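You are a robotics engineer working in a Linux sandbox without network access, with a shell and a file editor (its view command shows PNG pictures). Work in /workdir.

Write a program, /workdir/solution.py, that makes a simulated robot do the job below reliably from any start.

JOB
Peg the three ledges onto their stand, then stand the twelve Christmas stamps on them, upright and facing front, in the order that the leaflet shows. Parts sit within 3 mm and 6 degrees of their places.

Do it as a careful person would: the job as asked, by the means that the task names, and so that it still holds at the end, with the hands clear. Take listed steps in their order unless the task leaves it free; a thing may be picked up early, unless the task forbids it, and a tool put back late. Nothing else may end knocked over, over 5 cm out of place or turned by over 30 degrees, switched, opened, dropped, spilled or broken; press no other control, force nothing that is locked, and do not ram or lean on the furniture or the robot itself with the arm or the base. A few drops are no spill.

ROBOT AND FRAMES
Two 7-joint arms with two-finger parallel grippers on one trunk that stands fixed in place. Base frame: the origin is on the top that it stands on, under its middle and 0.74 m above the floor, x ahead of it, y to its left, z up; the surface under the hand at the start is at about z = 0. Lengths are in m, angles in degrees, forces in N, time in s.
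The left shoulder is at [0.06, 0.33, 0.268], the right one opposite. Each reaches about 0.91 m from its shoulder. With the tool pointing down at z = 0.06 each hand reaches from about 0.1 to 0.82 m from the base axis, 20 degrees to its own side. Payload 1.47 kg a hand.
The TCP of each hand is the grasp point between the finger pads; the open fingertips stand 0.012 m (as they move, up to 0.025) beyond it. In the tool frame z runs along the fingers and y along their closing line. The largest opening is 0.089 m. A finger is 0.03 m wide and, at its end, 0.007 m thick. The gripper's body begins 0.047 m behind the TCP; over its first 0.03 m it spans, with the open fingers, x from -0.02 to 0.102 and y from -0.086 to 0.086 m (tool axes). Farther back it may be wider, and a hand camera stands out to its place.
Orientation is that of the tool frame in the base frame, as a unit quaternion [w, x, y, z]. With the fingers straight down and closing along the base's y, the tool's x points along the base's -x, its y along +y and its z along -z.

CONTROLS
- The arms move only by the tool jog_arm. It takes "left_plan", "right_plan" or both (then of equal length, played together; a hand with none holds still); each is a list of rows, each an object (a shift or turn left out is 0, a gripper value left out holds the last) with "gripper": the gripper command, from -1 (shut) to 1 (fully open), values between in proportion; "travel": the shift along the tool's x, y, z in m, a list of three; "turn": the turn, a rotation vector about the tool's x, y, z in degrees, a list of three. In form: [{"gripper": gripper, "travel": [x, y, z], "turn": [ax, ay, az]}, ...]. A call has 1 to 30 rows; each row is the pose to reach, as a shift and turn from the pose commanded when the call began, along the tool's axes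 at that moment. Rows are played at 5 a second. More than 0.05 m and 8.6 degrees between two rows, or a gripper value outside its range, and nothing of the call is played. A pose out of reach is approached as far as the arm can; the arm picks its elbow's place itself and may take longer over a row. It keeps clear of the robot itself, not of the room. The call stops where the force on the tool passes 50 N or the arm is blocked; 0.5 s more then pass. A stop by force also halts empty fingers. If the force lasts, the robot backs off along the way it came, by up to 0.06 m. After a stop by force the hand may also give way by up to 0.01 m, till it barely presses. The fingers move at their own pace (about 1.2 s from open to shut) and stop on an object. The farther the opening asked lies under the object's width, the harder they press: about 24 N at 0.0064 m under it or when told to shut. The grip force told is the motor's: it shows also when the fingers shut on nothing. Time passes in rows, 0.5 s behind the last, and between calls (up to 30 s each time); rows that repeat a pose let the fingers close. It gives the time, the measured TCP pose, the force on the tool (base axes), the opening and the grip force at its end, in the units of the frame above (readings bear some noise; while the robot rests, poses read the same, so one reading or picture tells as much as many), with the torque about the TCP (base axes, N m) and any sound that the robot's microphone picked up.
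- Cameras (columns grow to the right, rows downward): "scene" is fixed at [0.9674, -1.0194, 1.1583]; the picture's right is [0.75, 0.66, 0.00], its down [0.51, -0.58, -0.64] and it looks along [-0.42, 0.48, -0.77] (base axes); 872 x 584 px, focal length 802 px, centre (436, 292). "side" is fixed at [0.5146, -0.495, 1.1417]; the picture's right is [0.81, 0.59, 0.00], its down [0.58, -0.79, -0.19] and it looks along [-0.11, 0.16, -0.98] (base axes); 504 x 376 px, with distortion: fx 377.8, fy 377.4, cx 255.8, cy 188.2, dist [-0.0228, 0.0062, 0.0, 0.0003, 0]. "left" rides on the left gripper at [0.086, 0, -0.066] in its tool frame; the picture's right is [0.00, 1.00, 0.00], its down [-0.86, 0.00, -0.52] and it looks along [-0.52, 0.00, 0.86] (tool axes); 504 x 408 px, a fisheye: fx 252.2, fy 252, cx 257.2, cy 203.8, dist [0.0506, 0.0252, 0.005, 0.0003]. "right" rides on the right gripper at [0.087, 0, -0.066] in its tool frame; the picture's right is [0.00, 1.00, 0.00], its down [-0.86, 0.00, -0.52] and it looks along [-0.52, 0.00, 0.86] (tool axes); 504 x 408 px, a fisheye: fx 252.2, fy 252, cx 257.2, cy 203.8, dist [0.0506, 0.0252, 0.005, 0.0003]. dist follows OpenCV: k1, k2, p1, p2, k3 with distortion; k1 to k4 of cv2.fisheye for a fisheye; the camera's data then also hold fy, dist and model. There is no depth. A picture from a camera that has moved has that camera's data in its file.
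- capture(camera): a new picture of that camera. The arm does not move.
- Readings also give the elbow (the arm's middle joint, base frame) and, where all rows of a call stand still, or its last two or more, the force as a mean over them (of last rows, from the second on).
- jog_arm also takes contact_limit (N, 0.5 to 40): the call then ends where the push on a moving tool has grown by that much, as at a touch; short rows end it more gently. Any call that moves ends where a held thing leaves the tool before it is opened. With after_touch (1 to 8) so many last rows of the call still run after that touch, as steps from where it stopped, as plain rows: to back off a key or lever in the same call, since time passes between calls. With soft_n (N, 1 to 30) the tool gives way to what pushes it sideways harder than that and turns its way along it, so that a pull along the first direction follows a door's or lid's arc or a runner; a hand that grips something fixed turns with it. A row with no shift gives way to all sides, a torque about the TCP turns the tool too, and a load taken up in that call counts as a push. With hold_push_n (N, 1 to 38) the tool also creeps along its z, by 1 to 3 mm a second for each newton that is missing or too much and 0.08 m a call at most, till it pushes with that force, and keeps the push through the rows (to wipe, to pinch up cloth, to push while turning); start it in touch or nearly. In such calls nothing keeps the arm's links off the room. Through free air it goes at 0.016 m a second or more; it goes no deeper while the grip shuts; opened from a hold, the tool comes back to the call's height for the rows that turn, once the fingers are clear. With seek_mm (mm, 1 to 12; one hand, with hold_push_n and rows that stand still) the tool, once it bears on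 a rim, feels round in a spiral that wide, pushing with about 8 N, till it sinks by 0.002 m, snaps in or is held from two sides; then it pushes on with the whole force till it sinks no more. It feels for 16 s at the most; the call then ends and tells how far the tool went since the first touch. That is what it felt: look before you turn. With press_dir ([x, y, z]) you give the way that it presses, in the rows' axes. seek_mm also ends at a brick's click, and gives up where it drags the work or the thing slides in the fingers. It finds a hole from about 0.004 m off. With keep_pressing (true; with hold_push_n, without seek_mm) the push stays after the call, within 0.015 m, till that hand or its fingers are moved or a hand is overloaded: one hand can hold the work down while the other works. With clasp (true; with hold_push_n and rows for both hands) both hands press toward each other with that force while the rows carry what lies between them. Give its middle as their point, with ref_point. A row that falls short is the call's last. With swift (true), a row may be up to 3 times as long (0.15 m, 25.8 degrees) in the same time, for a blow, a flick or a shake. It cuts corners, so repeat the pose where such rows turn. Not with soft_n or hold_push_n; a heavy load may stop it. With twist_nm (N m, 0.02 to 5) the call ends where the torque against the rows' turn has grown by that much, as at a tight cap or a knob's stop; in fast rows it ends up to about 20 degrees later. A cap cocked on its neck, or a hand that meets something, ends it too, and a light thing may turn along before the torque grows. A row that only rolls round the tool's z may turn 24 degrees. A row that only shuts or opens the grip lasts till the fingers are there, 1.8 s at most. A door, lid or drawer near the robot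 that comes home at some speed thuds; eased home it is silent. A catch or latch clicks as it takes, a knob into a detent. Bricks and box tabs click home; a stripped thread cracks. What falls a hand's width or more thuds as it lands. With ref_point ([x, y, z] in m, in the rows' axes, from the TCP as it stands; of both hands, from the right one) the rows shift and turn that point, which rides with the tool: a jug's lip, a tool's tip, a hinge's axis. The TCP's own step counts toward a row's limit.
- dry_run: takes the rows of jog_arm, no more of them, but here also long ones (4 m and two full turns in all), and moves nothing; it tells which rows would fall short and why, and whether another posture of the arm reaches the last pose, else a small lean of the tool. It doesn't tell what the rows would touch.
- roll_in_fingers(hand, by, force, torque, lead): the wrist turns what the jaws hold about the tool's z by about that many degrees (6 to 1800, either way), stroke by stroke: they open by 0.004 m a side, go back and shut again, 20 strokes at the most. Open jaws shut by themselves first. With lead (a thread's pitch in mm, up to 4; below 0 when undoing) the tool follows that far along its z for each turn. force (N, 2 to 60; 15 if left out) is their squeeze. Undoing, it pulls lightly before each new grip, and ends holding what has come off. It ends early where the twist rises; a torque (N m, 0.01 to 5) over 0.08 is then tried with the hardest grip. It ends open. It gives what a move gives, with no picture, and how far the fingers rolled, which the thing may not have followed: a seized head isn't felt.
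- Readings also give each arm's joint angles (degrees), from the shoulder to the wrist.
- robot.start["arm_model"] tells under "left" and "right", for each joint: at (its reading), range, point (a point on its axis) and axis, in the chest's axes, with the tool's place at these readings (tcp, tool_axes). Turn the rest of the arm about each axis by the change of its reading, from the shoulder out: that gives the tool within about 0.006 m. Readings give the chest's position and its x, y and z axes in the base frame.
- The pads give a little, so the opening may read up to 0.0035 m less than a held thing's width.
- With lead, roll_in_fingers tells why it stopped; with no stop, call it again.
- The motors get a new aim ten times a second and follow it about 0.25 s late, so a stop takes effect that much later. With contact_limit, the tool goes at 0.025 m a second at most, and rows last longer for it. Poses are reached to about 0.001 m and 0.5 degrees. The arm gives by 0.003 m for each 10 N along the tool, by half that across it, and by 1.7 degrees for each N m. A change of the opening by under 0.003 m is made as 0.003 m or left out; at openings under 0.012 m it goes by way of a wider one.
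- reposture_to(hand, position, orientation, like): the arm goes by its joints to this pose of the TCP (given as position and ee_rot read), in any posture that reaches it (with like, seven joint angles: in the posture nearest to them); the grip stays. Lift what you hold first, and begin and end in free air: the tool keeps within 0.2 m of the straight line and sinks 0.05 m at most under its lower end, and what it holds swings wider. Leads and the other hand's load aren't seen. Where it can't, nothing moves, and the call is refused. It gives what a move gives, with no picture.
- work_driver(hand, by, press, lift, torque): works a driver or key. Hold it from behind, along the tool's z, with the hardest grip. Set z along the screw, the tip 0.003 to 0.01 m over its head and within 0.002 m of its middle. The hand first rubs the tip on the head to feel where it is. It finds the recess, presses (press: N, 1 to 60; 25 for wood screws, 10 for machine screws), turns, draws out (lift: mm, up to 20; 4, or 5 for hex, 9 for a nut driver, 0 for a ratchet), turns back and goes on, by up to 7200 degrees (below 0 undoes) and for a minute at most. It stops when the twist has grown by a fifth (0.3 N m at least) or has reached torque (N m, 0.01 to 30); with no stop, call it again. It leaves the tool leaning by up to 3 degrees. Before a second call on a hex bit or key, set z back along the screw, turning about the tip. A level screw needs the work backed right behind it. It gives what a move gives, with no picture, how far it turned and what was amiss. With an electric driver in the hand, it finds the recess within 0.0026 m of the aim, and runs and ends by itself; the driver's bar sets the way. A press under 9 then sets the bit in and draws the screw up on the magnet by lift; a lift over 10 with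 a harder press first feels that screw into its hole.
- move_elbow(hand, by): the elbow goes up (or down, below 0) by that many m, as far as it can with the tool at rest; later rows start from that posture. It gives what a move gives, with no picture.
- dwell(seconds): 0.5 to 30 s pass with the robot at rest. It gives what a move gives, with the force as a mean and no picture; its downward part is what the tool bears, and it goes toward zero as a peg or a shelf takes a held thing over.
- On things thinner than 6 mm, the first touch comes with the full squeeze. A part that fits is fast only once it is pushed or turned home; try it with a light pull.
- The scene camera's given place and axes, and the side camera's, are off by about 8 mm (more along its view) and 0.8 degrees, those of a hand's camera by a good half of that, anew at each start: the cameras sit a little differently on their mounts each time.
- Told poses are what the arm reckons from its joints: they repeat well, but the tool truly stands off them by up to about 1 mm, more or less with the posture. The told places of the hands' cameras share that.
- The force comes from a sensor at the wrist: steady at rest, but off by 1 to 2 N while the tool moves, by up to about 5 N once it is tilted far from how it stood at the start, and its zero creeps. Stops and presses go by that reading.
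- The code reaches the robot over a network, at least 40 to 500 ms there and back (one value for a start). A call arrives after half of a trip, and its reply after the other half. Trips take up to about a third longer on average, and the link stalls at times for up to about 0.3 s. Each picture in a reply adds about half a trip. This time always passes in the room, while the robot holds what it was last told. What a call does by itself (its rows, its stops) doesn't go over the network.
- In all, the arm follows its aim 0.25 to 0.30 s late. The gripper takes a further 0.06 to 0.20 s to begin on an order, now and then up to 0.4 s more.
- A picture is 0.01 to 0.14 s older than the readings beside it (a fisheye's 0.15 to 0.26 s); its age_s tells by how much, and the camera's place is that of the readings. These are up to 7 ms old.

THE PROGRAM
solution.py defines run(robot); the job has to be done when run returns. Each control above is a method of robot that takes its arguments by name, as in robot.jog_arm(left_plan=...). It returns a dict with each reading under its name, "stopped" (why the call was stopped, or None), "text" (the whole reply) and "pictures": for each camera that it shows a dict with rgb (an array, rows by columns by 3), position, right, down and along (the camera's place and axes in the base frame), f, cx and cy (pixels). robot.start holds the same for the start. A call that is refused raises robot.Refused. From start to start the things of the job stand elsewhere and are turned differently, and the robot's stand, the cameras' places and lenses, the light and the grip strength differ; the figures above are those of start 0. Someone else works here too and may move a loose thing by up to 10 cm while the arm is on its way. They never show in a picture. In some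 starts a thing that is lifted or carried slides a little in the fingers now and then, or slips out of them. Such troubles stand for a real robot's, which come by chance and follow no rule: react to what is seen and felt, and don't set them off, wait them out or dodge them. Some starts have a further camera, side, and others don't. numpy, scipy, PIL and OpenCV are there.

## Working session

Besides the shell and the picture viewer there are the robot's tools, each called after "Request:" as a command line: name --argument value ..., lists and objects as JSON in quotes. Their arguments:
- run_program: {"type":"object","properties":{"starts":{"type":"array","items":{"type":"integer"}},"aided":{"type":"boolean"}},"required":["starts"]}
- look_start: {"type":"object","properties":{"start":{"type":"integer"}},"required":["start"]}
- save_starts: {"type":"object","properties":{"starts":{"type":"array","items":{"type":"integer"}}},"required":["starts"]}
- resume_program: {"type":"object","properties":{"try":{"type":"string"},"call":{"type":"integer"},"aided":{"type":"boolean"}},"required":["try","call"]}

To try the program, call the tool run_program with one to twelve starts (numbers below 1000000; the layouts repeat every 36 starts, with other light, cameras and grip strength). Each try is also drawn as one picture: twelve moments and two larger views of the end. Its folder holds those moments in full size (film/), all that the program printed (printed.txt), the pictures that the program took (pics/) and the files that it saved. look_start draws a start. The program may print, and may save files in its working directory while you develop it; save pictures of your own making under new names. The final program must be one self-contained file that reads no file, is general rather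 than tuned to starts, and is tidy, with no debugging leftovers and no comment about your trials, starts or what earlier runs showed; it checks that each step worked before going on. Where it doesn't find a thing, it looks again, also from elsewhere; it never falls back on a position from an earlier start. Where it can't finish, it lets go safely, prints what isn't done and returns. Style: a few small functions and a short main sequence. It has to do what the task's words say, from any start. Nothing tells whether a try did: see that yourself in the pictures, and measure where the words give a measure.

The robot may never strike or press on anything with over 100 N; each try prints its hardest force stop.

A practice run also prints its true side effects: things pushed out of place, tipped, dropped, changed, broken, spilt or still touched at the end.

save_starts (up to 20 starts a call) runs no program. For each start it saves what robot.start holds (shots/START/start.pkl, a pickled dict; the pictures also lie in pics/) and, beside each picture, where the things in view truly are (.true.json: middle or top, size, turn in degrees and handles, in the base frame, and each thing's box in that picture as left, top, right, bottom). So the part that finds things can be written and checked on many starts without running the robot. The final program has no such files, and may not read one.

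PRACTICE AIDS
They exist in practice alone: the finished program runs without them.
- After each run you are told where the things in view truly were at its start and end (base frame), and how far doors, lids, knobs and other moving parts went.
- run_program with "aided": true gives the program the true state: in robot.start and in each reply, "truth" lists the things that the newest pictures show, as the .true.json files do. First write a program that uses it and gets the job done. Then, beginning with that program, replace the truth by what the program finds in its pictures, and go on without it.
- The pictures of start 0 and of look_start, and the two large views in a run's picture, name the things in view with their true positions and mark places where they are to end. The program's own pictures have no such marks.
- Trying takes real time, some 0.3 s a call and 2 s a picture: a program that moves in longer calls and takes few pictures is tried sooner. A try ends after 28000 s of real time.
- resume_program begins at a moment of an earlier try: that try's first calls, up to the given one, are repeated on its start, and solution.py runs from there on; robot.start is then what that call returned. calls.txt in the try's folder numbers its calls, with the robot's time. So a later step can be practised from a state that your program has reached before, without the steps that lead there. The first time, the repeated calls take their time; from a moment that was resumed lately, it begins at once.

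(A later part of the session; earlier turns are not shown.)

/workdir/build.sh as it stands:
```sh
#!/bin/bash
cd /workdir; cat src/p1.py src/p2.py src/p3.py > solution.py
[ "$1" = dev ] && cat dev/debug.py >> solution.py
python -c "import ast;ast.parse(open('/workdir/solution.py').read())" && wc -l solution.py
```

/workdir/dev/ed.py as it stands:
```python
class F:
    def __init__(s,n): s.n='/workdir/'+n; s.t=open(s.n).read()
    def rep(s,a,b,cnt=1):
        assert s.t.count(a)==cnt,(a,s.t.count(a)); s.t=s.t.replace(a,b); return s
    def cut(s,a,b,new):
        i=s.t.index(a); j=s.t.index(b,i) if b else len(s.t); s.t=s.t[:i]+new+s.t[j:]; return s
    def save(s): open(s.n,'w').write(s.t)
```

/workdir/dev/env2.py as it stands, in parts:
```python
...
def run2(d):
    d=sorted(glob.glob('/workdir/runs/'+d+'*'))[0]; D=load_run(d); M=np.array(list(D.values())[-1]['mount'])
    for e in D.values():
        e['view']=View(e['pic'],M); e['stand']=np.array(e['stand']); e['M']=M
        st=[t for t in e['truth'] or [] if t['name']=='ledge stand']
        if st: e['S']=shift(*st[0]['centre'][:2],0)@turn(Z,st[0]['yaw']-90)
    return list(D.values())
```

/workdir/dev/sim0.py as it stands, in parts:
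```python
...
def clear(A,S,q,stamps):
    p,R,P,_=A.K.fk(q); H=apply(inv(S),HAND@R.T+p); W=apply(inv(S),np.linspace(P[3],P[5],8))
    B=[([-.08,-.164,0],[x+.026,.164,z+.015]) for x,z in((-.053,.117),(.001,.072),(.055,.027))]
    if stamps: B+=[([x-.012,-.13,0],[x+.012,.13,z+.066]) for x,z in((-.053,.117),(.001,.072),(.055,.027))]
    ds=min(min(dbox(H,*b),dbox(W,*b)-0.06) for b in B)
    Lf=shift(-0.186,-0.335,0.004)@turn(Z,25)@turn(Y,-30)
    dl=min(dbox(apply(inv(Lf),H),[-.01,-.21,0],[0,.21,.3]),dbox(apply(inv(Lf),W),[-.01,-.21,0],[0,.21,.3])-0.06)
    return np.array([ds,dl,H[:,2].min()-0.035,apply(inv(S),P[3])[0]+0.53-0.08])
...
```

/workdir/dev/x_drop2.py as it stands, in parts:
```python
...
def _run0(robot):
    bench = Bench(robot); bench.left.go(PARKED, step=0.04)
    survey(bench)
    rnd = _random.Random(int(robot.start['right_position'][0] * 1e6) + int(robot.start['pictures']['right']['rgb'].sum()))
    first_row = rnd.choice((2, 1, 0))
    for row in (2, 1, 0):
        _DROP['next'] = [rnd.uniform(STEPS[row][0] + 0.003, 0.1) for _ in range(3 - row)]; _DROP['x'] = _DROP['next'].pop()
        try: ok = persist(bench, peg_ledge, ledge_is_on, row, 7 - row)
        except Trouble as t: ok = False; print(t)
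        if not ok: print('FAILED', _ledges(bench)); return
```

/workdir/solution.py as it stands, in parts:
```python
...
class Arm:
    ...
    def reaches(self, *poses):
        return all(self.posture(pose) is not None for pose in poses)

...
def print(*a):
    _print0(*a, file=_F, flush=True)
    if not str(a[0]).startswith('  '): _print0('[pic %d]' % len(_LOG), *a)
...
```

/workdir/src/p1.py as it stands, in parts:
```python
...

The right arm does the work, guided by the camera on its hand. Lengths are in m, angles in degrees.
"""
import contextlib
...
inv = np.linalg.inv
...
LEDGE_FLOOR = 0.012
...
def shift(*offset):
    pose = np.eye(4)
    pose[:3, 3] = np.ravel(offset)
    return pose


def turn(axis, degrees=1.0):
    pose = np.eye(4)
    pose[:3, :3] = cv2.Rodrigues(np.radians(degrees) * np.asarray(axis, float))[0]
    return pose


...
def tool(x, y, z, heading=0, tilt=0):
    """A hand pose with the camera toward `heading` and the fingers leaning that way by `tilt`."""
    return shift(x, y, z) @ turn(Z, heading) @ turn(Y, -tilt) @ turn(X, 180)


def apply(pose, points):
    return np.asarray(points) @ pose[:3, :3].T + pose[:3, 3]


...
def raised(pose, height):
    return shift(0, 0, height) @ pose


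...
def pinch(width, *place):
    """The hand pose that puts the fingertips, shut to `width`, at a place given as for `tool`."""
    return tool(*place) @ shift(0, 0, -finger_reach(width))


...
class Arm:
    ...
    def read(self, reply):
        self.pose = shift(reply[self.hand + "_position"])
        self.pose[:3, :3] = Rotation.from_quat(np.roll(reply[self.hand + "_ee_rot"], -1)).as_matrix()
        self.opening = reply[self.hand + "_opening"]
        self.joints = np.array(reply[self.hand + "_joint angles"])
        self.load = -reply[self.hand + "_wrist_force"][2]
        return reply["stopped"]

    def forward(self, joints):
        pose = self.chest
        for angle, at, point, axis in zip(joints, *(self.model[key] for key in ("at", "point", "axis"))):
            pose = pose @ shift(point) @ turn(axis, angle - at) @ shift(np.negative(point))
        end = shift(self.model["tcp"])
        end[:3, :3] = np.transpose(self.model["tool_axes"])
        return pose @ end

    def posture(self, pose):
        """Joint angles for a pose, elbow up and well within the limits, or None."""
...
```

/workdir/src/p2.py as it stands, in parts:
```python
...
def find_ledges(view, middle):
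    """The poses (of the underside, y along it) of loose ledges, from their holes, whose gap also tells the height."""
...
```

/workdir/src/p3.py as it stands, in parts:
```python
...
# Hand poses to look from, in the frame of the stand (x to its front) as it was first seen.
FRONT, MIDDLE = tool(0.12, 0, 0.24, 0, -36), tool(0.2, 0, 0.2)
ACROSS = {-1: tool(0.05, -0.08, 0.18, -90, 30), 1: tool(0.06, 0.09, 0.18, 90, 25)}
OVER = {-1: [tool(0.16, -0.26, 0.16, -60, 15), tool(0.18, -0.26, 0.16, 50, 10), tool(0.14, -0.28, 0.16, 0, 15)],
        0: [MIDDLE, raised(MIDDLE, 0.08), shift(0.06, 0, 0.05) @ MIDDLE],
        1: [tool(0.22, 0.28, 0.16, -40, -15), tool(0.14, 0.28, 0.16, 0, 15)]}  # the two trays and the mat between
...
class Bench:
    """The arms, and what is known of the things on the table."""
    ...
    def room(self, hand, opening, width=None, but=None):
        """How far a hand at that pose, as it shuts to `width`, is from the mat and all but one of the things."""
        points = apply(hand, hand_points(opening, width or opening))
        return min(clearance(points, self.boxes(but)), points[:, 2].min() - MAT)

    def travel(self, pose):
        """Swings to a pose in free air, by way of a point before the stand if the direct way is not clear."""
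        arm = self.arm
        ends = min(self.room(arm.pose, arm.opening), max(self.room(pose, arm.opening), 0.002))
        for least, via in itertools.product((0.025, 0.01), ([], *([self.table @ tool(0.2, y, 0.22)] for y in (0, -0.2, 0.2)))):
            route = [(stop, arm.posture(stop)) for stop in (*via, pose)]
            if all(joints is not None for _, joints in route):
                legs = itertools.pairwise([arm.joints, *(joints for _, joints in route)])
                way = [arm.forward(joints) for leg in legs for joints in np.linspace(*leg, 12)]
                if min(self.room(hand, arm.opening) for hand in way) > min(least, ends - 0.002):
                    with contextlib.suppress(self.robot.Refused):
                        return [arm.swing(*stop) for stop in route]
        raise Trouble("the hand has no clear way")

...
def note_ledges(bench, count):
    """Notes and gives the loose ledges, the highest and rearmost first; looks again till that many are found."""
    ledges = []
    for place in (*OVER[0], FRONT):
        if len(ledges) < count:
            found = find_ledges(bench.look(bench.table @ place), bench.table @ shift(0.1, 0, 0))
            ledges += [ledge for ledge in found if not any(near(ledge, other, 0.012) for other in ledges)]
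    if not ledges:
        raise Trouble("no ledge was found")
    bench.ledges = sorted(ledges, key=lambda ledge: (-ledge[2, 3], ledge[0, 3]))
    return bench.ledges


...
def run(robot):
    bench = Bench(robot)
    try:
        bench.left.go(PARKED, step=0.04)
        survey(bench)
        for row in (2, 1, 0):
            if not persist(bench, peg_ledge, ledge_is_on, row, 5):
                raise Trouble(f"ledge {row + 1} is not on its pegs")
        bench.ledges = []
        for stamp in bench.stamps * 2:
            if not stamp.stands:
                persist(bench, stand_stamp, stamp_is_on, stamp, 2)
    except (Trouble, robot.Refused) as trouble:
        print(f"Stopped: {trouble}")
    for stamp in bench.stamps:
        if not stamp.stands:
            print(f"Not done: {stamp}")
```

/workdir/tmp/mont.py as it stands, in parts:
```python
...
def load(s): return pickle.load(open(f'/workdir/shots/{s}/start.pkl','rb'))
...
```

View /workdir/tmp/a.png

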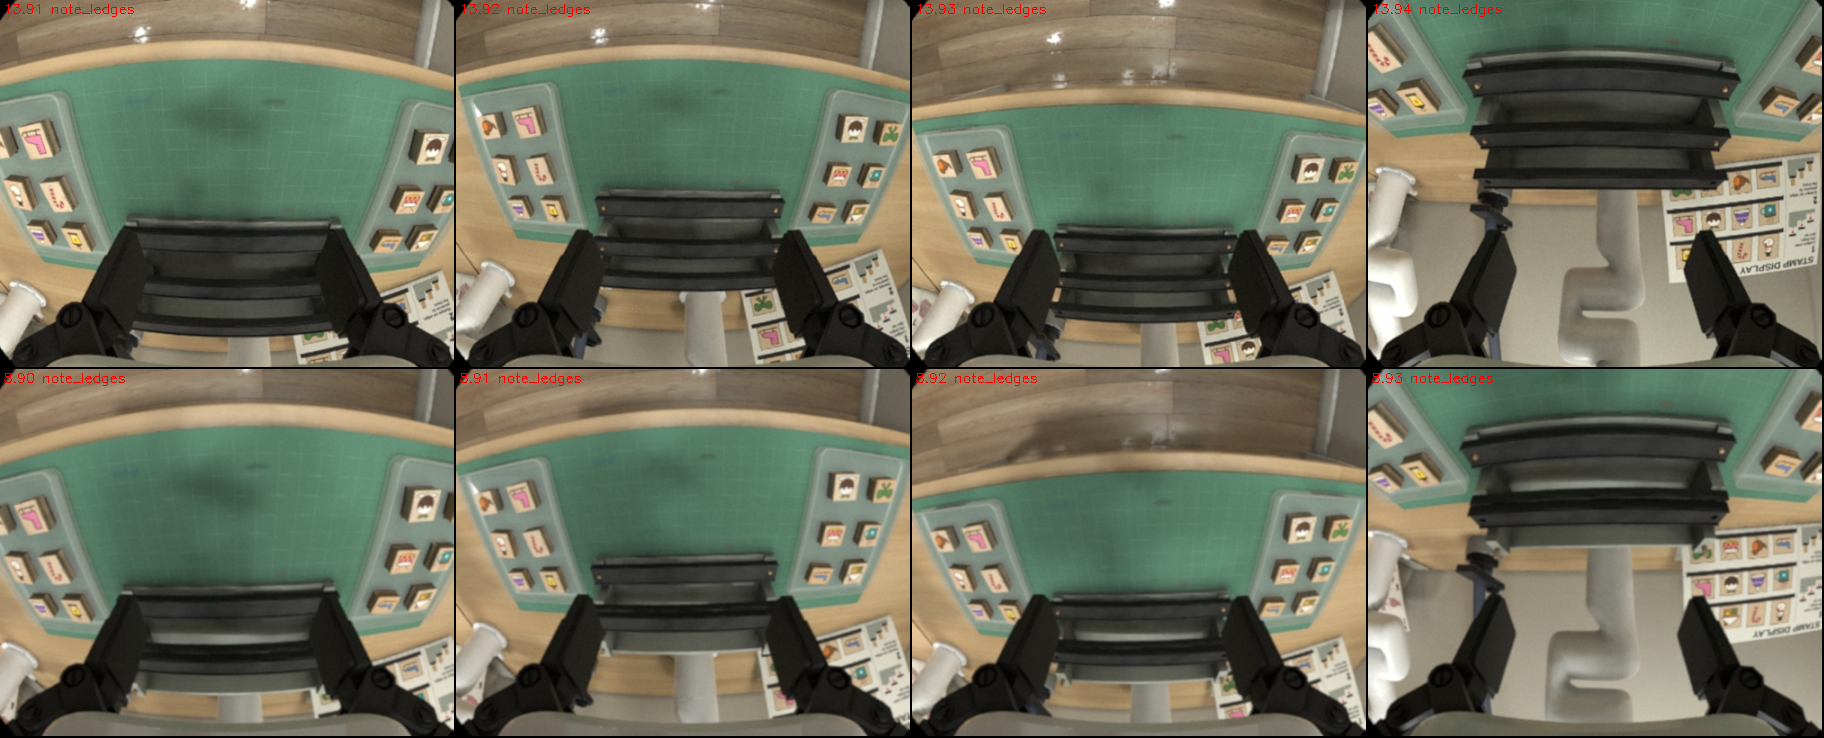

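```bash
cd /workdir && cat > /tmp/e.py <<'E'
exec(open('/workdir/dev/ed.py').read())
F('src/p3.py').rep('''FRONT, MIDDLE = tool(0.12, 0, 0.24, 0, -36), tool(0.2, 0, 0.2)
''','''FRONT, MIDDLE, ATOP = tool(0.12, 0, 0.24, 0, -36), tool(0.2, 0, 0.2), tool(0.03, 0, 0.25, 0, -10)
''').rep("for place in (*OVER[0], FRONT):","for place in (*OVER[0], FRONT, ATOP):"
).rep('''        """Swings to a pose in free air, by way of a point before the stand if the direct way is not clear."""
        arm = self.arm
        ends = min(self.room(arm.pose, arm.opening), max(self.room(pose, arm.opening), 0.002))
        for least, via in itertools.product((0.025, 0.01), ([], *([self.table @ tool(0.2, y, 0.22)] for y in (0, -0.2, 0.2)))):
''','''        """Swings to a pose in free air, by way of a higher point if the direct way is not clear."""
        arm = self.arm
        ends = min(self.room(arm.forward(arm.joints), arm.opening), max(self.room(pose, arm.opening), 0.002))
        detours = [[self.table @ tool(0.2, y, 0.22)] for y in (0, -0.2, 0.2)] + [[raised(arm.aim, 0.08)]]
        for least, via in itertools.product((0.025, 0.01), [[], *detours]):
''').rep('''    for stamp in bench.stamps:
        if not stamp.stands:
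            print(f"Not done: {stamp}")
''','''    left_over = [str(stamp) for stamp in bench.stamps if not stamp.stands]
    if left_over:
        print("Not done:", ", ".join(left_over))
''').save()
F('src/p1.py').rep('''The right arm does the work, guided by the camera on its hand. Lengths are in m, angles in degrees.
''','''The right arm does the work, guided by the camera on its hand; the left one only helps to turn a ledge over.
Lengths are in m, angles in degrees.
''').save()
E
python /tmp/e.py && ./build.sh dev && cat dev/x_drop2.py >> solution.py
```

```text
1140 solution.py
```

Request:
run_program --starts '[13,8,5]' --aided true

```text
start 13: the program ran to its end; ended at 939 s after 506 calls; force stops 0; side effects: none; picture: runs/027_start13/film.png
truly, at the start (base frame, m): ledge stand middle [0.331, -0.287, 0.07], turned 90.0 degrees; stamp ledge middle [0.592, -0.291, 0.015], turned 90.0 degrees; stamp ledge middle [0.526, -0.287, 0.015], turned 90.0 degrees; stamp ledge middle [0.46, -0.283, 0.015], turned 90.0 degrees; sled stamp middle [0.368, -0.549, 0.023], turned 85.0 degrees; robin stamp middle [0.54, 0.061, 0.023], turned 91.0 degrees; drum stamp middle [0.455, -0.549, 0.023], turned 91.0 degrees; bow stamp middle [0.542, -0.635, 0.023], turned 96.0 degrees; cocoa stamp middle [0.455, -0.635, 0.023], turned 91.0 degrees; wool hat stamp middle [0.366, 0.061, 0.023], turned 92.0 degrees; pudding stamp middle [0.542, -0.549, 0.023], turned 96.0 degrees; skate stamp middle [0.54, -0.025, 0.023], turned 95.0 degrees; snowman stamp middle [0.453, 0.061, 0.023], turned 84.0 degrees; candy cane stamp middle [0.453, -0.025, 0.023], turned 96.0 degrees; cottage stamp middle [0.368, -0.635, 0.023], turned 92.0 degrees; lantern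 stamp middle [0.366, -0.025, 0.023], turned 90.0 degrees
truly, at the end (base frame, m): ledge stand middle [0.33, -0.287, 0.07], turned 91.0 degrees; stamp ledge middle [0.278, -0.288, 0.125], turned 91.0 degrees; stamp ledge middle [0.332, -0.287, 0.08], turned 90.0 degrees; stamp ledge middle [0.385, -0.287, 0.035], turned 91.0 degrees; sled stamp middle [0.368, -0.549, 0.023], turned 85.0 degrees; robin stamp middle [0.54, 0.061, 0.023], turned 91.0 degrees; drum stamp middle [0.455, -0.549, 0.023], turned 91.0 degrees; bow stamp middle [0.542, -0.635, 0.023], turned 96.0 degrees; cocoa stamp middle [0.455, -0.635, 0.023], turned 91.0 degrees; wool hat stamp middle [0.366, 0.061, 0.023], turned 92.0 degrees; pudding stamp middle [0.542, -0.549, 0.023], turned 96.0 degrees; skate stamp middle [0.54, -0.025, 0.023], turned 95.0 degrees; snowman stamp middle [0.453, 0.061, 0.023], turned 84.0 degrees; candy cane stamp middle [0.453, -0.025, 0.023], turned 96.0 degrees; cottage stamp middle [0.368, -0.635, 0.023], turned 92.0 degrees; lantern stamp middle [0.366, -0.025, 0.023], turned 90.0 degrees
[pic 17] peg_ledge 2: INJ 95 [(97, -2, 15, 90, 0)]
[pic 31] peg_ledge 1: INJ 49 [(49, -1, 50, 90, 0)]
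[pic 39] peg_ledge 1: INJ 84 [(94, 0, 25, 92, 90)]
[pic 53] peg_ledge 0: INJ 54 [(43, -2, 50, 90, 0)]
[pic 62] peg_ledge 0: INJ -31 [(9, -1, 92, 91, 180)]
[pic 74] peg_ledge 0: INJ -34 [(9, -1, 92, 90, 180)]
[pic 87] END cpu 76.57032043299999

start 8: the program ran to its end; ended at 1181 s after 504 calls; force stops 0; side effects: none; picture: runs/027_start8/film.png
truly, at the start (base frame, m): ledge stand middle [0.277, -0.315, 0.07], turned 90.0 degrees; stamp ledge middle [0.538, -0.319, 0.015], turned 90.0 degrees; stamp ledge middle [0.472, -0.315, 0.015], turned 90.0 degrees; stamp ledge middle [0.406, -0.311, 0.015], turned 90.0 degrees; sled stamp middle [0.313, -0.577, 0.023], turned 84.0 degrees; robin stamp middle [0.487, 0.033, 0.023], turned 91.0 degrees; drum stamp middle [0.4, -0.577, 0.023], turned 91.0 degrees; bow stamp middle [0.487, -0.663, 0.023], turned 96.0 degrees; cocoa stamp middle [0.4, -0.663, 0.023], turned 91.0 degrees; wool hat stamp middle [0.313, 0.033, 0.023], turned 92.0 degrees; pudding stamp middle [0.487, -0.577, 0.023], turned 96.0 degrees; skate stamp middle [0.487, -0.053, 0.023], turned 95.0 degrees; snowman stamp middle [0.4, 0.033, 0.023], turned 84.0 degrees; candy cane stamp middle [0.4, -0.053, 0.023], turned 96.0 degrees; cottage stamp middle [0.313, -0.663, 0.023], turned 91.0 degrees; lantern stamp middle [0.313, -0.053, 0.023], turned 90.0 degrees
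truly, at the end (base frame, m): ledge stand middle [0.277, -0.315, 0.07], turned 90.0 degrees; stamp ledge middle [0.268, -0.314, 0.104], turned 91.0 degrees; stamp ledge middle [0.279, -0.314, 0.08], turned 90.0 degrees; stamp ledge middle [0.332, -0.315, 0.035], turned 90.0 degrees; sled stamp middle [0.313, -0.577, 0.023], turned 84.0 degrees; robin stamp middle [0.487, 0.033, 0.023], turned 91.0 degrees; drum stamp middle [0.4, -0.577, 0.023], turned 91.0 degrees; bow stamp middle [0.487, -0.663, 0.023], turned 96.0 degrees; cocoa stamp middle [0.4, -0.663, 0.023], turned 91.0 degrees; wool hat stamp middle [0.313, 0.033, 0.023], turned 92.0 degrees; pudding stamp middle [0.487, -0.577, 0.023], turned 96.0 degrees; skate stamp middle [0.487, -0.053, 0.023], turned 95.0 degrees; snowman stamp middle [0.4, 0.033, 0.023], turned 84.0 degrees; candy cane stamp middle [0.4, -0.053, 0.023], turned 96.0 degrees; cottage stamp middle [0.313, -0.663, 0.023], turned 91.0 degrees; lantern stamp middle [0.313, -0.053, 0.023], turned 90.0 degrees
[pic 17] peg_ledge 2: INJ 76 [(128, 1, 15, 89, 180)]
[pic 32] peg_ledge 1: INJ 10 [(46, 2, 59, 91, 48)]
[pic 43] peg_ledge 1: INJ 18 [(48, 1, 58, 88, 49)]
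[pic 60] peg_ledge 0: INJ -22 [(11, 1, 92, 90, 180)]
[pic 72] peg_ledge 0: INJ -40 [(-10, 1, 104, 91, 48)]
[pic 78] peg_ledge 0: the hand has no clear way
[pic 84] peg_ledge 0: the hand has no clear way
[pic 90] peg_ledge 0: the hand has no clear way
[pic 96] peg_ledge 0: the hand has no clear way
[pic 102] peg_ledge 0: the hand has no clear way
[pic 104] FAILED [(-10, 1, 104, 91, 48)]
[pic 104] END cpu 88.088165526

start 5: the program ran to its end; ended at 938 s after 503 calls; force stops 0; side effects: none; picture: runs/027_start5/film.png
truly, at the start (base frame, m): ledge stand middle [0.277, -0.315, 0.07], turned 90.0 degrees; stamp ledge middle [0.538, -0.319, 0.015], turned 90.0 degrees; stamp ledge middle [0.472, -0.315, 0.015], turned 90.0 degrees; stamp ledge middle [0.406, -0.311, 0.015], turned 90.0 degrees; sled stamp middle [0.313, -0.577, 0.023], turned 84.0 degrees; robin stamp middle [0.487, 0.033, 0.023], turned 91.0 degrees; drum stamp middle [0.4, -0.577, 0.023], turned 91.0 degrees; bow stamp middle [0.487, -0.663, 0.023], turned 96.0 degrees; cocoa stamp middle [0.4, -0.663, 0.023], turned 91.0 degrees; wool hat stamp middle [0.313, 0.033, 0.023], turned 92.0 degrees; pudding stamp middle [0.487, -0.577, 0.023], turned 96.0 degrees; skate stamp middle [0.487, -0.053, 0.023], turned 95.0 degrees; snowman stamp middle [0.4, 0.033, 0.023], turned 84.0 degrees; candy cane stamp middle [0.4, -0.053, 0.023], turned 96.0 degrees; cottage stamp middle [0.313, -0.663, 0.023], turned 91.0 degrees; lantern stamp middle [0.313, -0.053, 0.023], turned 90.0 degrees
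truly, at the end (base frame, m): ledge stand middle [0.276, -0.315, 0.07], turned 90.0 degrees; stamp ledge middle [0.269, -0.314, 0.095], turned 89.0 degrees; stamp ledge middle [0.277, -0.315, 0.08], turned 90.0 degrees; stamp ledge middle [0.331, -0.314, 0.035], turned 90.0 degrees; sled stamp middle [0.313, -0.577, 0.023], turned 84.0 degrees; robin stamp middle [0.487, 0.033, 0.023], turned 91.0 degrees; drum stamp middle [0.4, -0.577, 0.023], turned 91.0 degrees; bow stamp middle [0.487, -0.663, 0.023], turned 96.0 degrees; cocoa stamp middle [0.4, -0.663, 0.023], turned 91.0 degrees; wool hat stamp middle [0.313, 0.033, 0.023], turned 92.0 degrees; pudding stamp middle [0.487, -0.577, 0.023], turned 96.0 degrees; skate stamp middle [0.487, -0.053, 0.023], turned 95.0 degrees; snowman stamp middle [0.4, 0.033, 0.023], turned 84.0 degrees; candy cane stamp middle [0.4, -0.053, 0.023], turned 96.0 degrees; cottage stamp middle [0.313, -0.663, 0.023], turned 91.0 degrees; lantern stamp middle [0.313, -0.053, 0.023], turned 90.0 degrees
[pic 18] peg_ledge 2: INJ 85 [(128, 0, 15, 90, 180)]
[pic 33] peg_ledge 1: INJ 25 [(33, 1, 60, 90, 83)]
[pic 44] peg_ledge 1: INJ 47 [(46, 1, 50, 90, 0)]
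[pic 61] peg_ledge 0: INJ -42 [(-8, 1, 95, 89, 0)]
[pic 67] peg_ledge 0: the hand has no clear way
[pic 73] peg_ledge 0: the hand has no clear way
[pic 80] peg_ledge 0: the hand has no clear way
[pic 86] peg_ledge 0: the hand has no clear way
[pic 92] peg_ledge 0: the hand has no clear way
[pic 98] peg_ledge 0: the hand has no clear way
[pic 100] FAILED [(-9, 1, 95, 89, 0)]
[pic 100] END cpu 96.598223874
```

```bash
cd /workdir && grep -n -B22 -m1 "no clear way" runs/027_start5/dbg.txt | cut -c1-220; grep -n -B14 -m1 "no clear way" runs/027_start8/dbg.txt | cut -c1-220
```

```text
771-    search find_ledges [1.8  0.32 0.5 ] score 0.09
772-  (378 t=752 repo peg_ledge/choose_ledge/note_ledges/look/travel/swing) [ 481.7 -329.7  280.6] F[-0.1, 0.9, 0.5] o=0.0887 q[  3 -11  -2 120   0  71   2]  
773-  (379 t=753 jog_ peg_ledge/choose_ledge/note_ledges/look/go) [ 481.8 -329.8  280.2] F[0.0, 0.6, 0.3] o=0.0887 q[  3 -11  -2 120   0  71   2]  
774-  [pic 064 call 380] peg_ledge/choose_ledge/note_ledges/look
775-    search find_ledges [ 0.9  -0.29  0.5 ] score 0.17
776-  (381 t=754 repo peg_ledge/choose_ledge/note_ledges/look/travel/swing) [ 541.7 -331.1  249.8] F[-0.2, 0.7, 0.4] o=0.0887 q[  3   2  -3 111   0  67   1]  
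777-  (382 t=755 jog_ peg_ledge/choose_ledge/note_ledges/look/go) [ 541.6 -331.1  250.2] F[-0.3, 0.5, 0.3] o=0.0887 q[  3   1  -3 112   0  67   1]  
778-  [pic 065 call 383] peg_ledge/choose_ledge/note_ledges/look
779-  (384 t=757 repo peg_ledge/choose_ledge/note_ledges/look/travel/swing) [ 401.5 -327.2  239.6] F[0.3, 0.1, 0.8] o=0.0887 q[  2   6  -3 109   1 102   1]  
780-  (385 t=758 jog_ peg_ledge/choose_ledge/note_ledges/look/go) [ 401.6 -327.4  239.5] F[0.4, -0.2, 0.6] o=0.0887 q[  2   6  -3 109   1 102   1]  
781-  [pic 066 call 386] peg_ledge/choose_ledge/note_ledges/look
782-    search find_ledges [2.1 0.3 0.1] score 0.25
783-    search find_ledges [-0.   0.3  0.1] score 0.54
784-    search find_ledges [-0.6  0.6  0.3] score 0.36
785-    search find_ledges [-0.3 -0.  -0. ] score 0.51
786-    search find_ledges [-0.6 -0.   0.2] score 0.33
787-    search find_ledges [-0.3 -0.3  0. ] score 0.51
788-    search find_ledges [-0.6 -0.3  0.2] score 0.33
789-    search find_ledges [1.8  0.02 0.5 ] score 0.30
790-    search find_ledges [1.19 0.91 0.5 ] score 0.16
791-    search find_ledges [-0.3 -0.3 -0.2] score 0.65
792-    search find_ledges [-0.6 -0.3  0. ] score 0.45
793:peg_ledge 0: the hand has no clear way
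622-  (401 t=974 jog_ peg_ledge/choose_ledge/note_ledges/look/go) [ 480.8 -324.2  199.9] F[0.0, 0.7, 1.6] o=0.0888 q[  2  -8  -2 130   0  58   4]  
623-  [pic 074 call 402] peg_ledge/choose_ledge/note_ledges/look
624-  (403 t=977 repo peg_ledge/choose_ledge/note_ledges/look/travel/swing) [ 480.  -324.2  280.2] F[0.1, 1.0, 1.6] o=0.0888 q[  2 -11  -2 120  -1  71   4]  
625-  (404 t=978 jog_ peg_ledge/choose_ledge/note_ledges/look/go) [ 480.2 -324.3  279.6] F[0.0, 0.8, 1.4] o=0.0888 q[  2 -11  -2 120  -1  71   4]  
626-  [pic 075 call 405] peg_ledge/choose_ledge/note_ledges/look
627-  (406 t=981 repo peg_ledge/choose_ledge/note_ledges/look/travel/swing) [ 540.3 -326.7  250. ] F[-0.1, 1.1, 1.4] o=0.0888 q[  2   1  -2 112   0  67   3]  
628-  (407 t=983 jog_ peg_ledge/choose_ledge/note_ledges/look/go) [ 540.3 -326.7  249.9] F[-0.1, 0.8, 1.5] o=0.0888 q[  2   1  -2 112   0  67   3]  
629-  [pic 076 call 408] peg_ledge/choose_ledge/note_ledges/look
630-  (409 t=986 repo peg_ledge/choose_ledge/note_ledges/look/travel/swing) [ 400.6 -320.9  240.1] F[-2.0, 1.1, 2.9] o=0.0888 q[  2   5  -2 109   2 102   2]  
631-  (410 t=987 jog_ peg_ledge/choose_ledge/note_ledges/look/go) [ 400.2 -321.4  240. ] F[-2.0, 1.1, 2.7] o=0.0888 q[  2   5  -2 109   2 102   2]  
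632-  [pic 077 call 411] peg_ledge/choose_ledge/note_ledges/look
633-    search find_ledges [-0.9  0.3 -0.1] score 0.43
634-    search find_ledges [1.8  0.32 0.5 ] score 0.24
635-    search find_ledges [ 2.1 -2.1 -0. ] score 0.00
636:peg_ledge 0: the hand has no clear way
```

```bash
cd /workdir && ls shots | head -3 && cat > /tmp/t.py <<'E'
exec(open('/workdir/dev/env2.py').read())
class R: pass
r=R(); r.start=pickle.load(open('/workdir/shots/0/start.pkl','rb'))
b=Bench(r)
for sx,sy in ((0.236,-0.215),(0.236,-0.337),(0.277,-0.315),(0.334,-0.28)):
    b.stand=b.table=shift(sx,sy,0)
    for p in (tool(0.03,0,0.25,0,-10),tool(0.05,0,0.26,0,-15),tool(0.06,0,0.26,0,-20),tool(0.05,0,0.28,0,-20)):
        q=b.arm.posture(b.table@p); print(sx,sy,None if q is None else q.round(), b.room(b.table@p,0.0888))
E
python /tmp/t.py
```

```text
0
1
10
0.236 -0.215 [ 25. -41.  -0. 147.   4.  83.  24.] 0.11586586936898782
0.236 -0.215 [ 22. -32.  -0. 139.   5.  87.  21.] 0.13406875616648664
0.236 -0.215 [ 20. -26.   0. 135.   7.  90.  19.] 0.1398433276269868
0.236 -0.215 [ 20. -28.   0. 133.   7.  94.  20.] 0.15346479063225021
0.236 -0.337 [ -2. -47.   0. 150.  -0.  87.  -2.] 0.11586586936898782
0.236 -0.337 [ -1. -37.  -0. 142.  -0.  90.  -1.] 0.13406875616648664
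0.236 -0.337 [ -1. -30.  -0. 138.  -0.  92.  -1.] 0.1398433276269868
0.236 -0.337 [ -1. -32.  -0. 136.  -0.  96.  -1.] 0.15346479063225021
0.277 -0.315 [  3. -37.  -0. 144.   1.  83.   3.] 0.11586586936898782
0.277 -0.315 [  3. -28.   0. 136.   1.  87.   2.] 0.13406875616648664
0.277 -0.315 [  2. -21.   0. 131.   1.  90.   2.] 0.1398433276269868
0.277 -0.315 [  2. -24.   0. 130.   1.  94.   2.] 0.15346479063225021
0.334 -0.28 [  8. -24.   0. 135.   1.  79.   8.] 0.11586586936898781
0.334 -0.28 [  7. -16.   0. 126.   2.  85.   7.] 0.13406875616648664
0.334 -0.28 [  7. -10.   0. 120.   2.  89.   6.] 0.1398433276269868
0.334 -0.28 [  7. -12.   0. 119.   2.  93.   7.] 0.15346479063225021
```

```bash
cd /workdir && cat > /tmp/t.py <<'E'
exec(open('/workdir/dev/env2.py').read())
class R: pass
r=R(); r.start=pickle.load(open('/workdir/shots/0/start.pkl','rb'))
b=Bench(r); print(b.arm.model['range'])
for d,k in (('027_start5',66),('027_start8',77)):
    D=run2(d); e=D[k]; F=find_ledges(e['view'],e['stand']@shift(0.1,0,0)); print([ (apply(inv(e['stand']),f[:3,3])*1000).round() for f in F])
    for ledge in F:
      for lean, lip in ((0, 0.0165), (35, -0.0165), (15,0.0165),(20,0.0165)):
        grasp = pinch(0.018, lip, 0, 0, -90)
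        hand = raised(ledge, LEDGE_FLOOR) @ turn(Y, lean) @ grasp
        print(lean,[None if q is None else q.round() for q in (b.arm.posture(hand@shift(0,0,-0.07)), b.arm.posture(hand))])
E
python /tmp/t.py
```

```text
[[-175.0, 175.0], [-116.0, 118.0], [-175.0, 175.0], [-3.0, 181.0], [-175.0, 175.0], [-95.0, 178.0], [-175.0, 175.0]]
[array([-9., -1., 86.])]
0 [None, array([-21., -50.,  28., 171.,  25.,  58.,  76.])]
35 [array([  1.,  -9.,  -0., 135.,   2.,  90.,  92.]), array([  2., -11.,   0., 147.,   2.,  79.,  92.])]
15 [array([  2., -29.,   0., 149.,   1.,  75.,  93.]), array([  2., -26.,   0., 159.,   1.,  62.,  93.])]
20 [array([  2., -22.,   0., 145.,   1.,  77.,  93.]), array([  2., -20.,   0., 155.,   1.,  65.,  93.])]
[array([-7., -2., 97.])]
0 [None, array([  3., -46.,  -0., 170.,  -0.,  56.,  94.])]
35 [array([  1., -10.,  -0., 133.,   1.,  92.,  92.]), array([  2., -12.,   0., 146.,   2.,  81.,  92.])]
15 [array([  2., -29.,   0., 147.,   1.,  76.,  93.]), array([  2., -27.,   0., 158.,   1.,  64.,  93.])]
20 [array([  2., -22.,   0., 143.,   1.,  79.,  92.]), array([  2., -21.,   0., 154.,   1.,  67.,  92.])]
```

```bash
cd /workdir && cat > /tmp/e.py <<'E'
exec(open('/workdir/dev/ed.py').read())
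F('src/p3.py').rep('''        hand = raised(ledge, LEDGE_FLOOR) @ turn(Y, lean) @ grasp
        bench.travel(hand @ shift(0, 0, -0.07))
''','''        hand = raised(ledge, LEDGE_FLOOR) @ turn(Y, lean) @ grasp
        if not arm.reaches(hand, hand @ shift(0, 0, -0.07)):
            continue
        bench.travel(hand @ shift(0, 0, -0.07))
''').save()
E
python /tmp/e.py && ./build.sh dev && cat dev/x_drop2.py >> solution.py; ls dev
```

```text
1142 solution.py
cam0.py
core.py
data.py
debug.py
e1.py
e2.py
e3.py
e4.py
e5.py
ed.py
env.py
env2.py
fin.py
leaf.py
lib0.py
marks.py
show.py
sim0.py
stat.py
t1.py
t10.py
t11.py
t12.py
t13.py
t14.py
t15.py
t16.py
t2.py
t3.py
t4.py
t5.py
t6.py
t7.py
t8.py
t9.py
view.py
x_drop.py
x_drop1.py
x_drop2.py
x_drop3.py
x_lip.py
```

```bash
cd /workdir && sed -e "s/_DROP\['next'\] = \[rnd.uniform(STEPS\[row\]\[0\] + 0.003, 0.1) for _ in range(3 - row)\]; _DROP\['x'\] = _DROP\['next'\].pop()/_DROP['next'] = [rnd.uniform(-0.05, -0.025) for _ in range(3)] if row == 0 else [None]; _DROP['x'] = _DROP['next'].pop()/" dev/x_drop2.py > dev/x_drop4.py && diff dev/x_drop2.py dev/x_drop4.py; ./build.sh dev && cat dev/x_drop4.py >> solution.py
```

```text
23c23
<         _DROP['next'] = [rnd.uniform(STEPS[row][0] + 0.003, 0.1) for _ in range(3 - row)]; _DROP['x'] = _DROP['next'].pop()
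---
>         _DROP['next'] = [rnd.uniform(-0.05, -0.025) for _ in range(3)] if row == 0 else [None]; _DROP['x'] = _DROP['next'].pop()
1142 solution.py
```

Request:
run_program --starts '[8,5,13,2]' --aided true

```text
start 8: the program ran to its end; ended at 1282 s after 495 calls; force stops 0; side effects: none; picture: runs/028_start8/film.png
truly, at the start (base frame, m): ledge stand middle [0.277, -0.315, 0.07], turned 90.0 degrees; stamp ledge middle [0.538, -0.319, 0.015], turned 90.0 degrees; stamp ledge middle [0.472, -0.315, 0.015], turned 90.0 degrees; stamp ledge middle [0.406, -0.311, 0.015], turned 90.0 degrees; sled stamp middle [0.313, -0.577, 0.023], turned 84.0 degrees; robin stamp middle [0.487, 0.033, 0.023], turned 91.0 degrees; drum stamp middle [0.4, -0.577, 0.023], turned 91.0 degrees; bow stamp middle [0.487, -0.663, 0.023], turned 96.0 degrees; cocoa stamp middle [0.4, -0.663, 0.023], turned 91.0 degrees; wool hat stamp middle [0.313, 0.033, 0.023], turned 92.0 degrees; pudding stamp middle [0.487, -0.577, 0.023], turned 96.0 degrees; skate stamp middle [0.487, -0.053, 0.023], turned 95.0 degrees; snowman stamp middle [0.4, 0.033, 0.023], turned 84.0 degrees; candy cane stamp middle [0.4, -0.053, 0.023], turned 96.0 degrees; cottage stamp middle [0.313, -0.663, 0.023], turned 91.0 degrees; lantern stamp middle [0.313, -0.053, 0.023], turned 90.0 degrees
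truly, at the end (base frame, m): ledge stand middle [0.269, -0.345, 0.07], turned 90.0 degrees; stamp ledge middle [0.217, -0.344, 0.125], turned 90.0 degrees; stamp ledge middle [0.271, -0.344, 0.08], turned 90.0 degrees; stamp ledge middle [0.324, -0.345, 0.035], turned 90.0 degrees; sled stamp middle [0.313, -0.577, 0.023], turned 84.0 degrees; robin stamp middle [0.487, 0.033, 0.023], turned 91.0 degrees; drum stamp middle [0.4, -0.577, 0.023], turned 91.0 degrees; bow stamp middle [0.487, -0.663, 0.023], turned 96.0 degrees; cocoa stamp middle [0.4, -0.663, 0.023], turned 91.0 degrees; wool hat stamp middle [0.313, 0.033, 0.023], turned 92.0 degrees; pudding stamp middle [0.487, -0.577, 0.023], turned 96.0 degrees; skate stamp middle [0.487, -0.053, 0.023], turned 95.0 degrees; snowman stamp middle [0.4, 0.033, 0.023], turned 84.0 degrees; candy cane stamp middle [0.4, -0.053, 0.023], turned 96.0 degrees; cottage stamp middle [0.313, -0.663, 0.023], turned 91.0 degrees; lantern stamp middle [0.313, -0.053, 0.023], turned 90.0 degrees
[pic 32] peg_ledge 0: INJ -34 [(94, 2, 26, 92, 55)]
[pic 40] peg_ledge 0: INJ -43 [(3, 5, 95, 87, 0)]
[pic 48] peg_ledge 0: stopped in row 3 (right hand): the held thing left the tool; the commanded pose is now the measured one
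[pic 56] peg_ledge 0: INJ -42 [(-9, 2, 95, 90, 0)]
[pic 64] peg_ledge 0: the fingers did not get the right hold
[pic 75] END cpu 65.204066316

start 5: the program ran to its end; ended at 367 s after 196 calls; force stops 0; side effects: none; picture: runs/028_start5/film.png
truly, at the start (base frame, m): ledge stand middle [0.277, -0.315, 0.07], turned 90.0 degrees; stamp ledge middle [0.538, -0.319, 0.015], turned 90.0 degrees; stamp ledge middle [0.472, -0.315, 0.015], turned 90.0 degrees; stamp ledge middle [0.406, -0.311, 0.015], turned 90.0 degrees; sled stamp middle [0.313, -0.577, 0.023], turned 84.0 degrees; robin stamp middle [0.487, 0.033, 0.023], turned 91.0 degrees; drum stamp middle [0.4, -0.577, 0.023], turned 91.0 degrees; bow stamp middle [0.487, -0.663, 0.023], turned 96.0 degrees; cocoa stamp middle [0.4, -0.663, 0.023], turned 91.0 degrees; wool hat stamp middle [0.313, 0.033, 0.023], turned 92.0 degrees; pudding stamp middle [0.487, -0.577, 0.023], turned 96.0 degrees; skate stamp middle [0.487, -0.053, 0.023], turned 95.0 degrees; snowman stamp middle [0.4, 0.033, 0.023], turned 84.0 degrees; candy cane stamp middle [0.4, -0.053, 0.023], turned 96.0 degrees; cottage stamp middle [0.313, -0.663, 0.023], turned 91.0 degrees; lantern stamp middle [0.313, -0.053, 0.023], turned 90.0 degrees
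truly, at the end (base frame, m): ledge stand middle [0.277, -0.315, 0.07], turned 90.0 degrees; stamp ledge middle [0.271, -0.313, 0.103], turned 92.0 degrees; stamp ledge middle [0.278, -0.315, 0.08], turned 90.0 degrees; stamp ledge middle [0.333, -0.315, 0.035], turned 90.0 degrees; sled stamp middle [0.313, -0.577, 0.023], turned 84.0 degrees; robin stamp middle [0.487, 0.033, 0.023], turned 91.0 degrees; drum stamp middle [0.4, -0.577, 0.023], turned 91.0 degrees; bow stamp middle [0.487, -0.663, 0.023], turned 96.0 degrees; cocoa stamp middle [0.4, -0.663, 0.023], turned 91.0 degrees; wool hat stamp middle [0.313, 0.033, 0.023], turned 92.0 degrees; pudding stamp middle [0.487, -0.577, 0.023], turned 96.0 degrees; skate stamp middle [0.487, -0.053, 0.023], turned 95.0 degrees; snowman stamp middle [0.4, 0.033, 0.023], turned 84.0 degrees; candy cane stamp middle [0.4, -0.053, 0.023], turned 96.0 degrees; cottage stamp middle [0.313, -0.663, 0.023], turned 91.0 degrees; lantern stamp middle [0.313, -0.053, 0.023], turned 90.0 degrees
[pic 30] peg_ledge 0: INJ -45 [(64, 1, 50, 89, 0)]
[pic 39] peg_ledge 0: INJ -39 [(-8, 2, 103, 92, 49)]
[pic 45] peg_ledge 0: the fingers did not get the right hold
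[pic 45] the hand has no clear way
[pic 45] FAILED [(-9, 2, 103, 92, 49), (-2, 0, 80, 90, 0)]
[pic 45] END cpu 60.200640772

start 13: the program ran to its end; ended at 646 s after 350 calls; force stops 0; side effects: none; picture: runs/028_start13/film.png
truly, at the start (base frame, m): ledge stand middle [0.331, -0.287, 0.07], turned 90.0 degrees; stamp ledge middle [0.592, -0.291, 0.015], turned 90.0 degrees; stamp ledge middle [0.526, -0.287, 0.015], turned 90.0 degrees; stamp ledge middle [0.46, -0.283, 0.015], turned 90.0 degrees; sled stamp middle [0.368, -0.549, 0.023], turned 85.0 degrees; robin stamp middle [0.54, 0.061, 0.023], turned 91.0 degrees; drum stamp middle [0.455, -0.549, 0.023], turned 91.0 degrees; bow stamp middle [0.542, -0.635, 0.023], turned 96.0 degrees; cocoa stamp middle [0.455, -0.635, 0.023], turned 91.0 degrees; wool hat stamp middle [0.366, 0.061, 0.023], turned 92.0 degrees; pudding stamp middle [0.542, -0.549, 0.023], turned 96.0 degrees; skate stamp middle [0.54, -0.025, 0.023], turned 95.0 degrees; snowman stamp middle [0.453, 0.061, 0.023], turned 84.0 degrees; candy cane stamp middle [0.453, -0.025, 0.023], turned 96.0 degrees; cottage stamp middle [0.368, -0.635, 0.023], turned 92.0 degrees; lantern stamp middle [0.366, -0.025, 0.023], turned 90.0 degrees
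truly, at the end (base frame, m): ledge stand middle [0.331, -0.287, 0.07], turned 90.0 degrees; stamp ledge middle [0.278, -0.287, 0.125], turned 90.0 degrees; stamp ledge middle [0.332, -0.288, 0.08], turned 90.0 degrees; stamp ledge middle [0.386, -0.288, 0.035], turned 90.0 degrees; sled stamp middle [0.368, -0.549, 0.023], turned 85.0 degrees; robin stamp middle [0.54, 0.061, 0.023], turned 91.0 degrees; drum stamp middle [0.455, -0.549, 0.023], turned 91.0 degrees; bow stamp middle [0.542, -0.635, 0.023], turned 96.0 degrees; cocoa stamp middle [0.455, -0.635, 0.023], turned 91.0 degrees; wool hat stamp middle [0.366, 0.061, 0.023], turned 92.0 degrees; pudding stamp middle [0.542, -0.549, 0.023], turned 96.0 degrees; skate stamp middle [0.54, -0.025, 0.023], turned 95.0 degrees; snowman stamp middle [0.453, 0.061, 0.023], turned 84.0 degrees; candy cane stamp middle [0.453, -0.025, 0.023], turned 96.0 degrees; cottage stamp middle [0.368, -0.635, 0.023], turned 92.0 degrees; lantern stamp middle [0.366, -0.025, 0.023], turned 90.0 degrees
[pic 29] peg_ledge 0: INJ -30 [(-19, 0, 105, 89, 84)]
[pic 40] peg_ledge 0: INJ -43 [(-7, 0, 95, 90, 0)]
[pic 48] peg_ledge 0: the ledge has moved
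[pic 56] peg_ledge 0: INJ -32 [(7, 0, 92, 90, 180)]
[pic 69] END cpu 62.886473788

start 2: the program ran to its end; ended at 486 s after 269 calls; force stops 0; side effects: none; picture: runs/028_start2/film.png
truly, at the start (base frame, m): ledge stand middle [0.327, -0.265, 0.07], turned 90.0 degrees; stamp ledge middle [0.588, -0.269, 0.015], turned 90.0 degrees; stamp ledge middle [0.522, -0.265, 0.015], turned 90.0 degrees; stamp ledge middle [0.456, -0.261, 0.015], turned 90.0 degrees; sled stamp middle [0.363, -0.527, 0.023], turned 84.0 degrees; robin stamp middle [0.537, 0.083, 0.023], turned 91.0 degrees; drum stamp middle [0.45, -0.527, 0.023], turned 91.0 degrees; bow stamp middle [0.537, -0.613, 0.023], turned 96.0 degrees; cocoa stamp middle [0.45, -0.613, 0.023], turned 91.0 degrees; wool hat stamp middle [0.363, 0.083, 0.023], turned 92.0 degrees; pudding stamp middle [0.537, -0.527, 0.023], turned 96.0 degrees; skate stamp middle [0.537, -0.003, 0.023], turned 95.0 degrees; snowman stamp middle [0.45, 0.083, 0.023], turned 84.0 degrees; candy cane stamp middle [0.45, -0.003, 0.023], turned 96.0 degrees; cottage stamp middle [0.363, -0.613, 0.023], turned 91.0 degrees; lantern stamp middle [0.363, -0.003, 0.023], turned 90.0 degrees
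truly, at the end (base frame, m): ledge stand middle [0.327, -0.265, 0.07], turned 90.0 degrees; stamp ledge middle [0.275, -0.265, 0.125], turned 90.0 degrees; stamp ledge middle [0.328, -0.265, 0.08], turned 90.0 degrees; stamp ledge middle [0.382, -0.265, 0.035], turned 90.0 degrees; sled stamp middle [0.363, -0.527, 0.023], turned 84.0 degrees; robin stamp middle [0.537, 0.083, 0.023], turned 91.0 degrees; drum stamp middle [0.45, -0.527, 0.023], turned 91.0 degrees; bow stamp middle [0.537, -0.613, 0.023], turned 96.0 degrees; cocoa stamp middle [0.45, -0.613, 0.023], turned 91.0 degrees; wool hat stamp middle [0.363, 0.083, 0.023], turned 92.0 degrees; pudding stamp middle [0.537, -0.527, 0.023], turned 96.0 degrees; skate stamp middle [0.537, -0.003, 0.023], turned 95.0 degrees; snowman stamp middle [0.45, 0.083, 0.023], turned 84.0 degrees; candy cane stamp middle [0.45, -0.003, 0.023], turned 96.0 degrees; cottage stamp middle [0.363, -0.613, 0.023], turned 91.0 degrees; lantern stamp middle [0.363, -0.003, 0.023], turned 90.0 degrees
[pic 29] peg_ledge 0: INJ -43 [(-8, 1, 95, 91, 0)]
[pic 40] peg_ledge 0: INJ -49 [(-36, 0, 134, 89, 20)]
[pic 48] peg_ledge 0: INJ -48 [(-34, -1, 134, 90, 18)]
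[pic 57] END cpu 59.470341277
```

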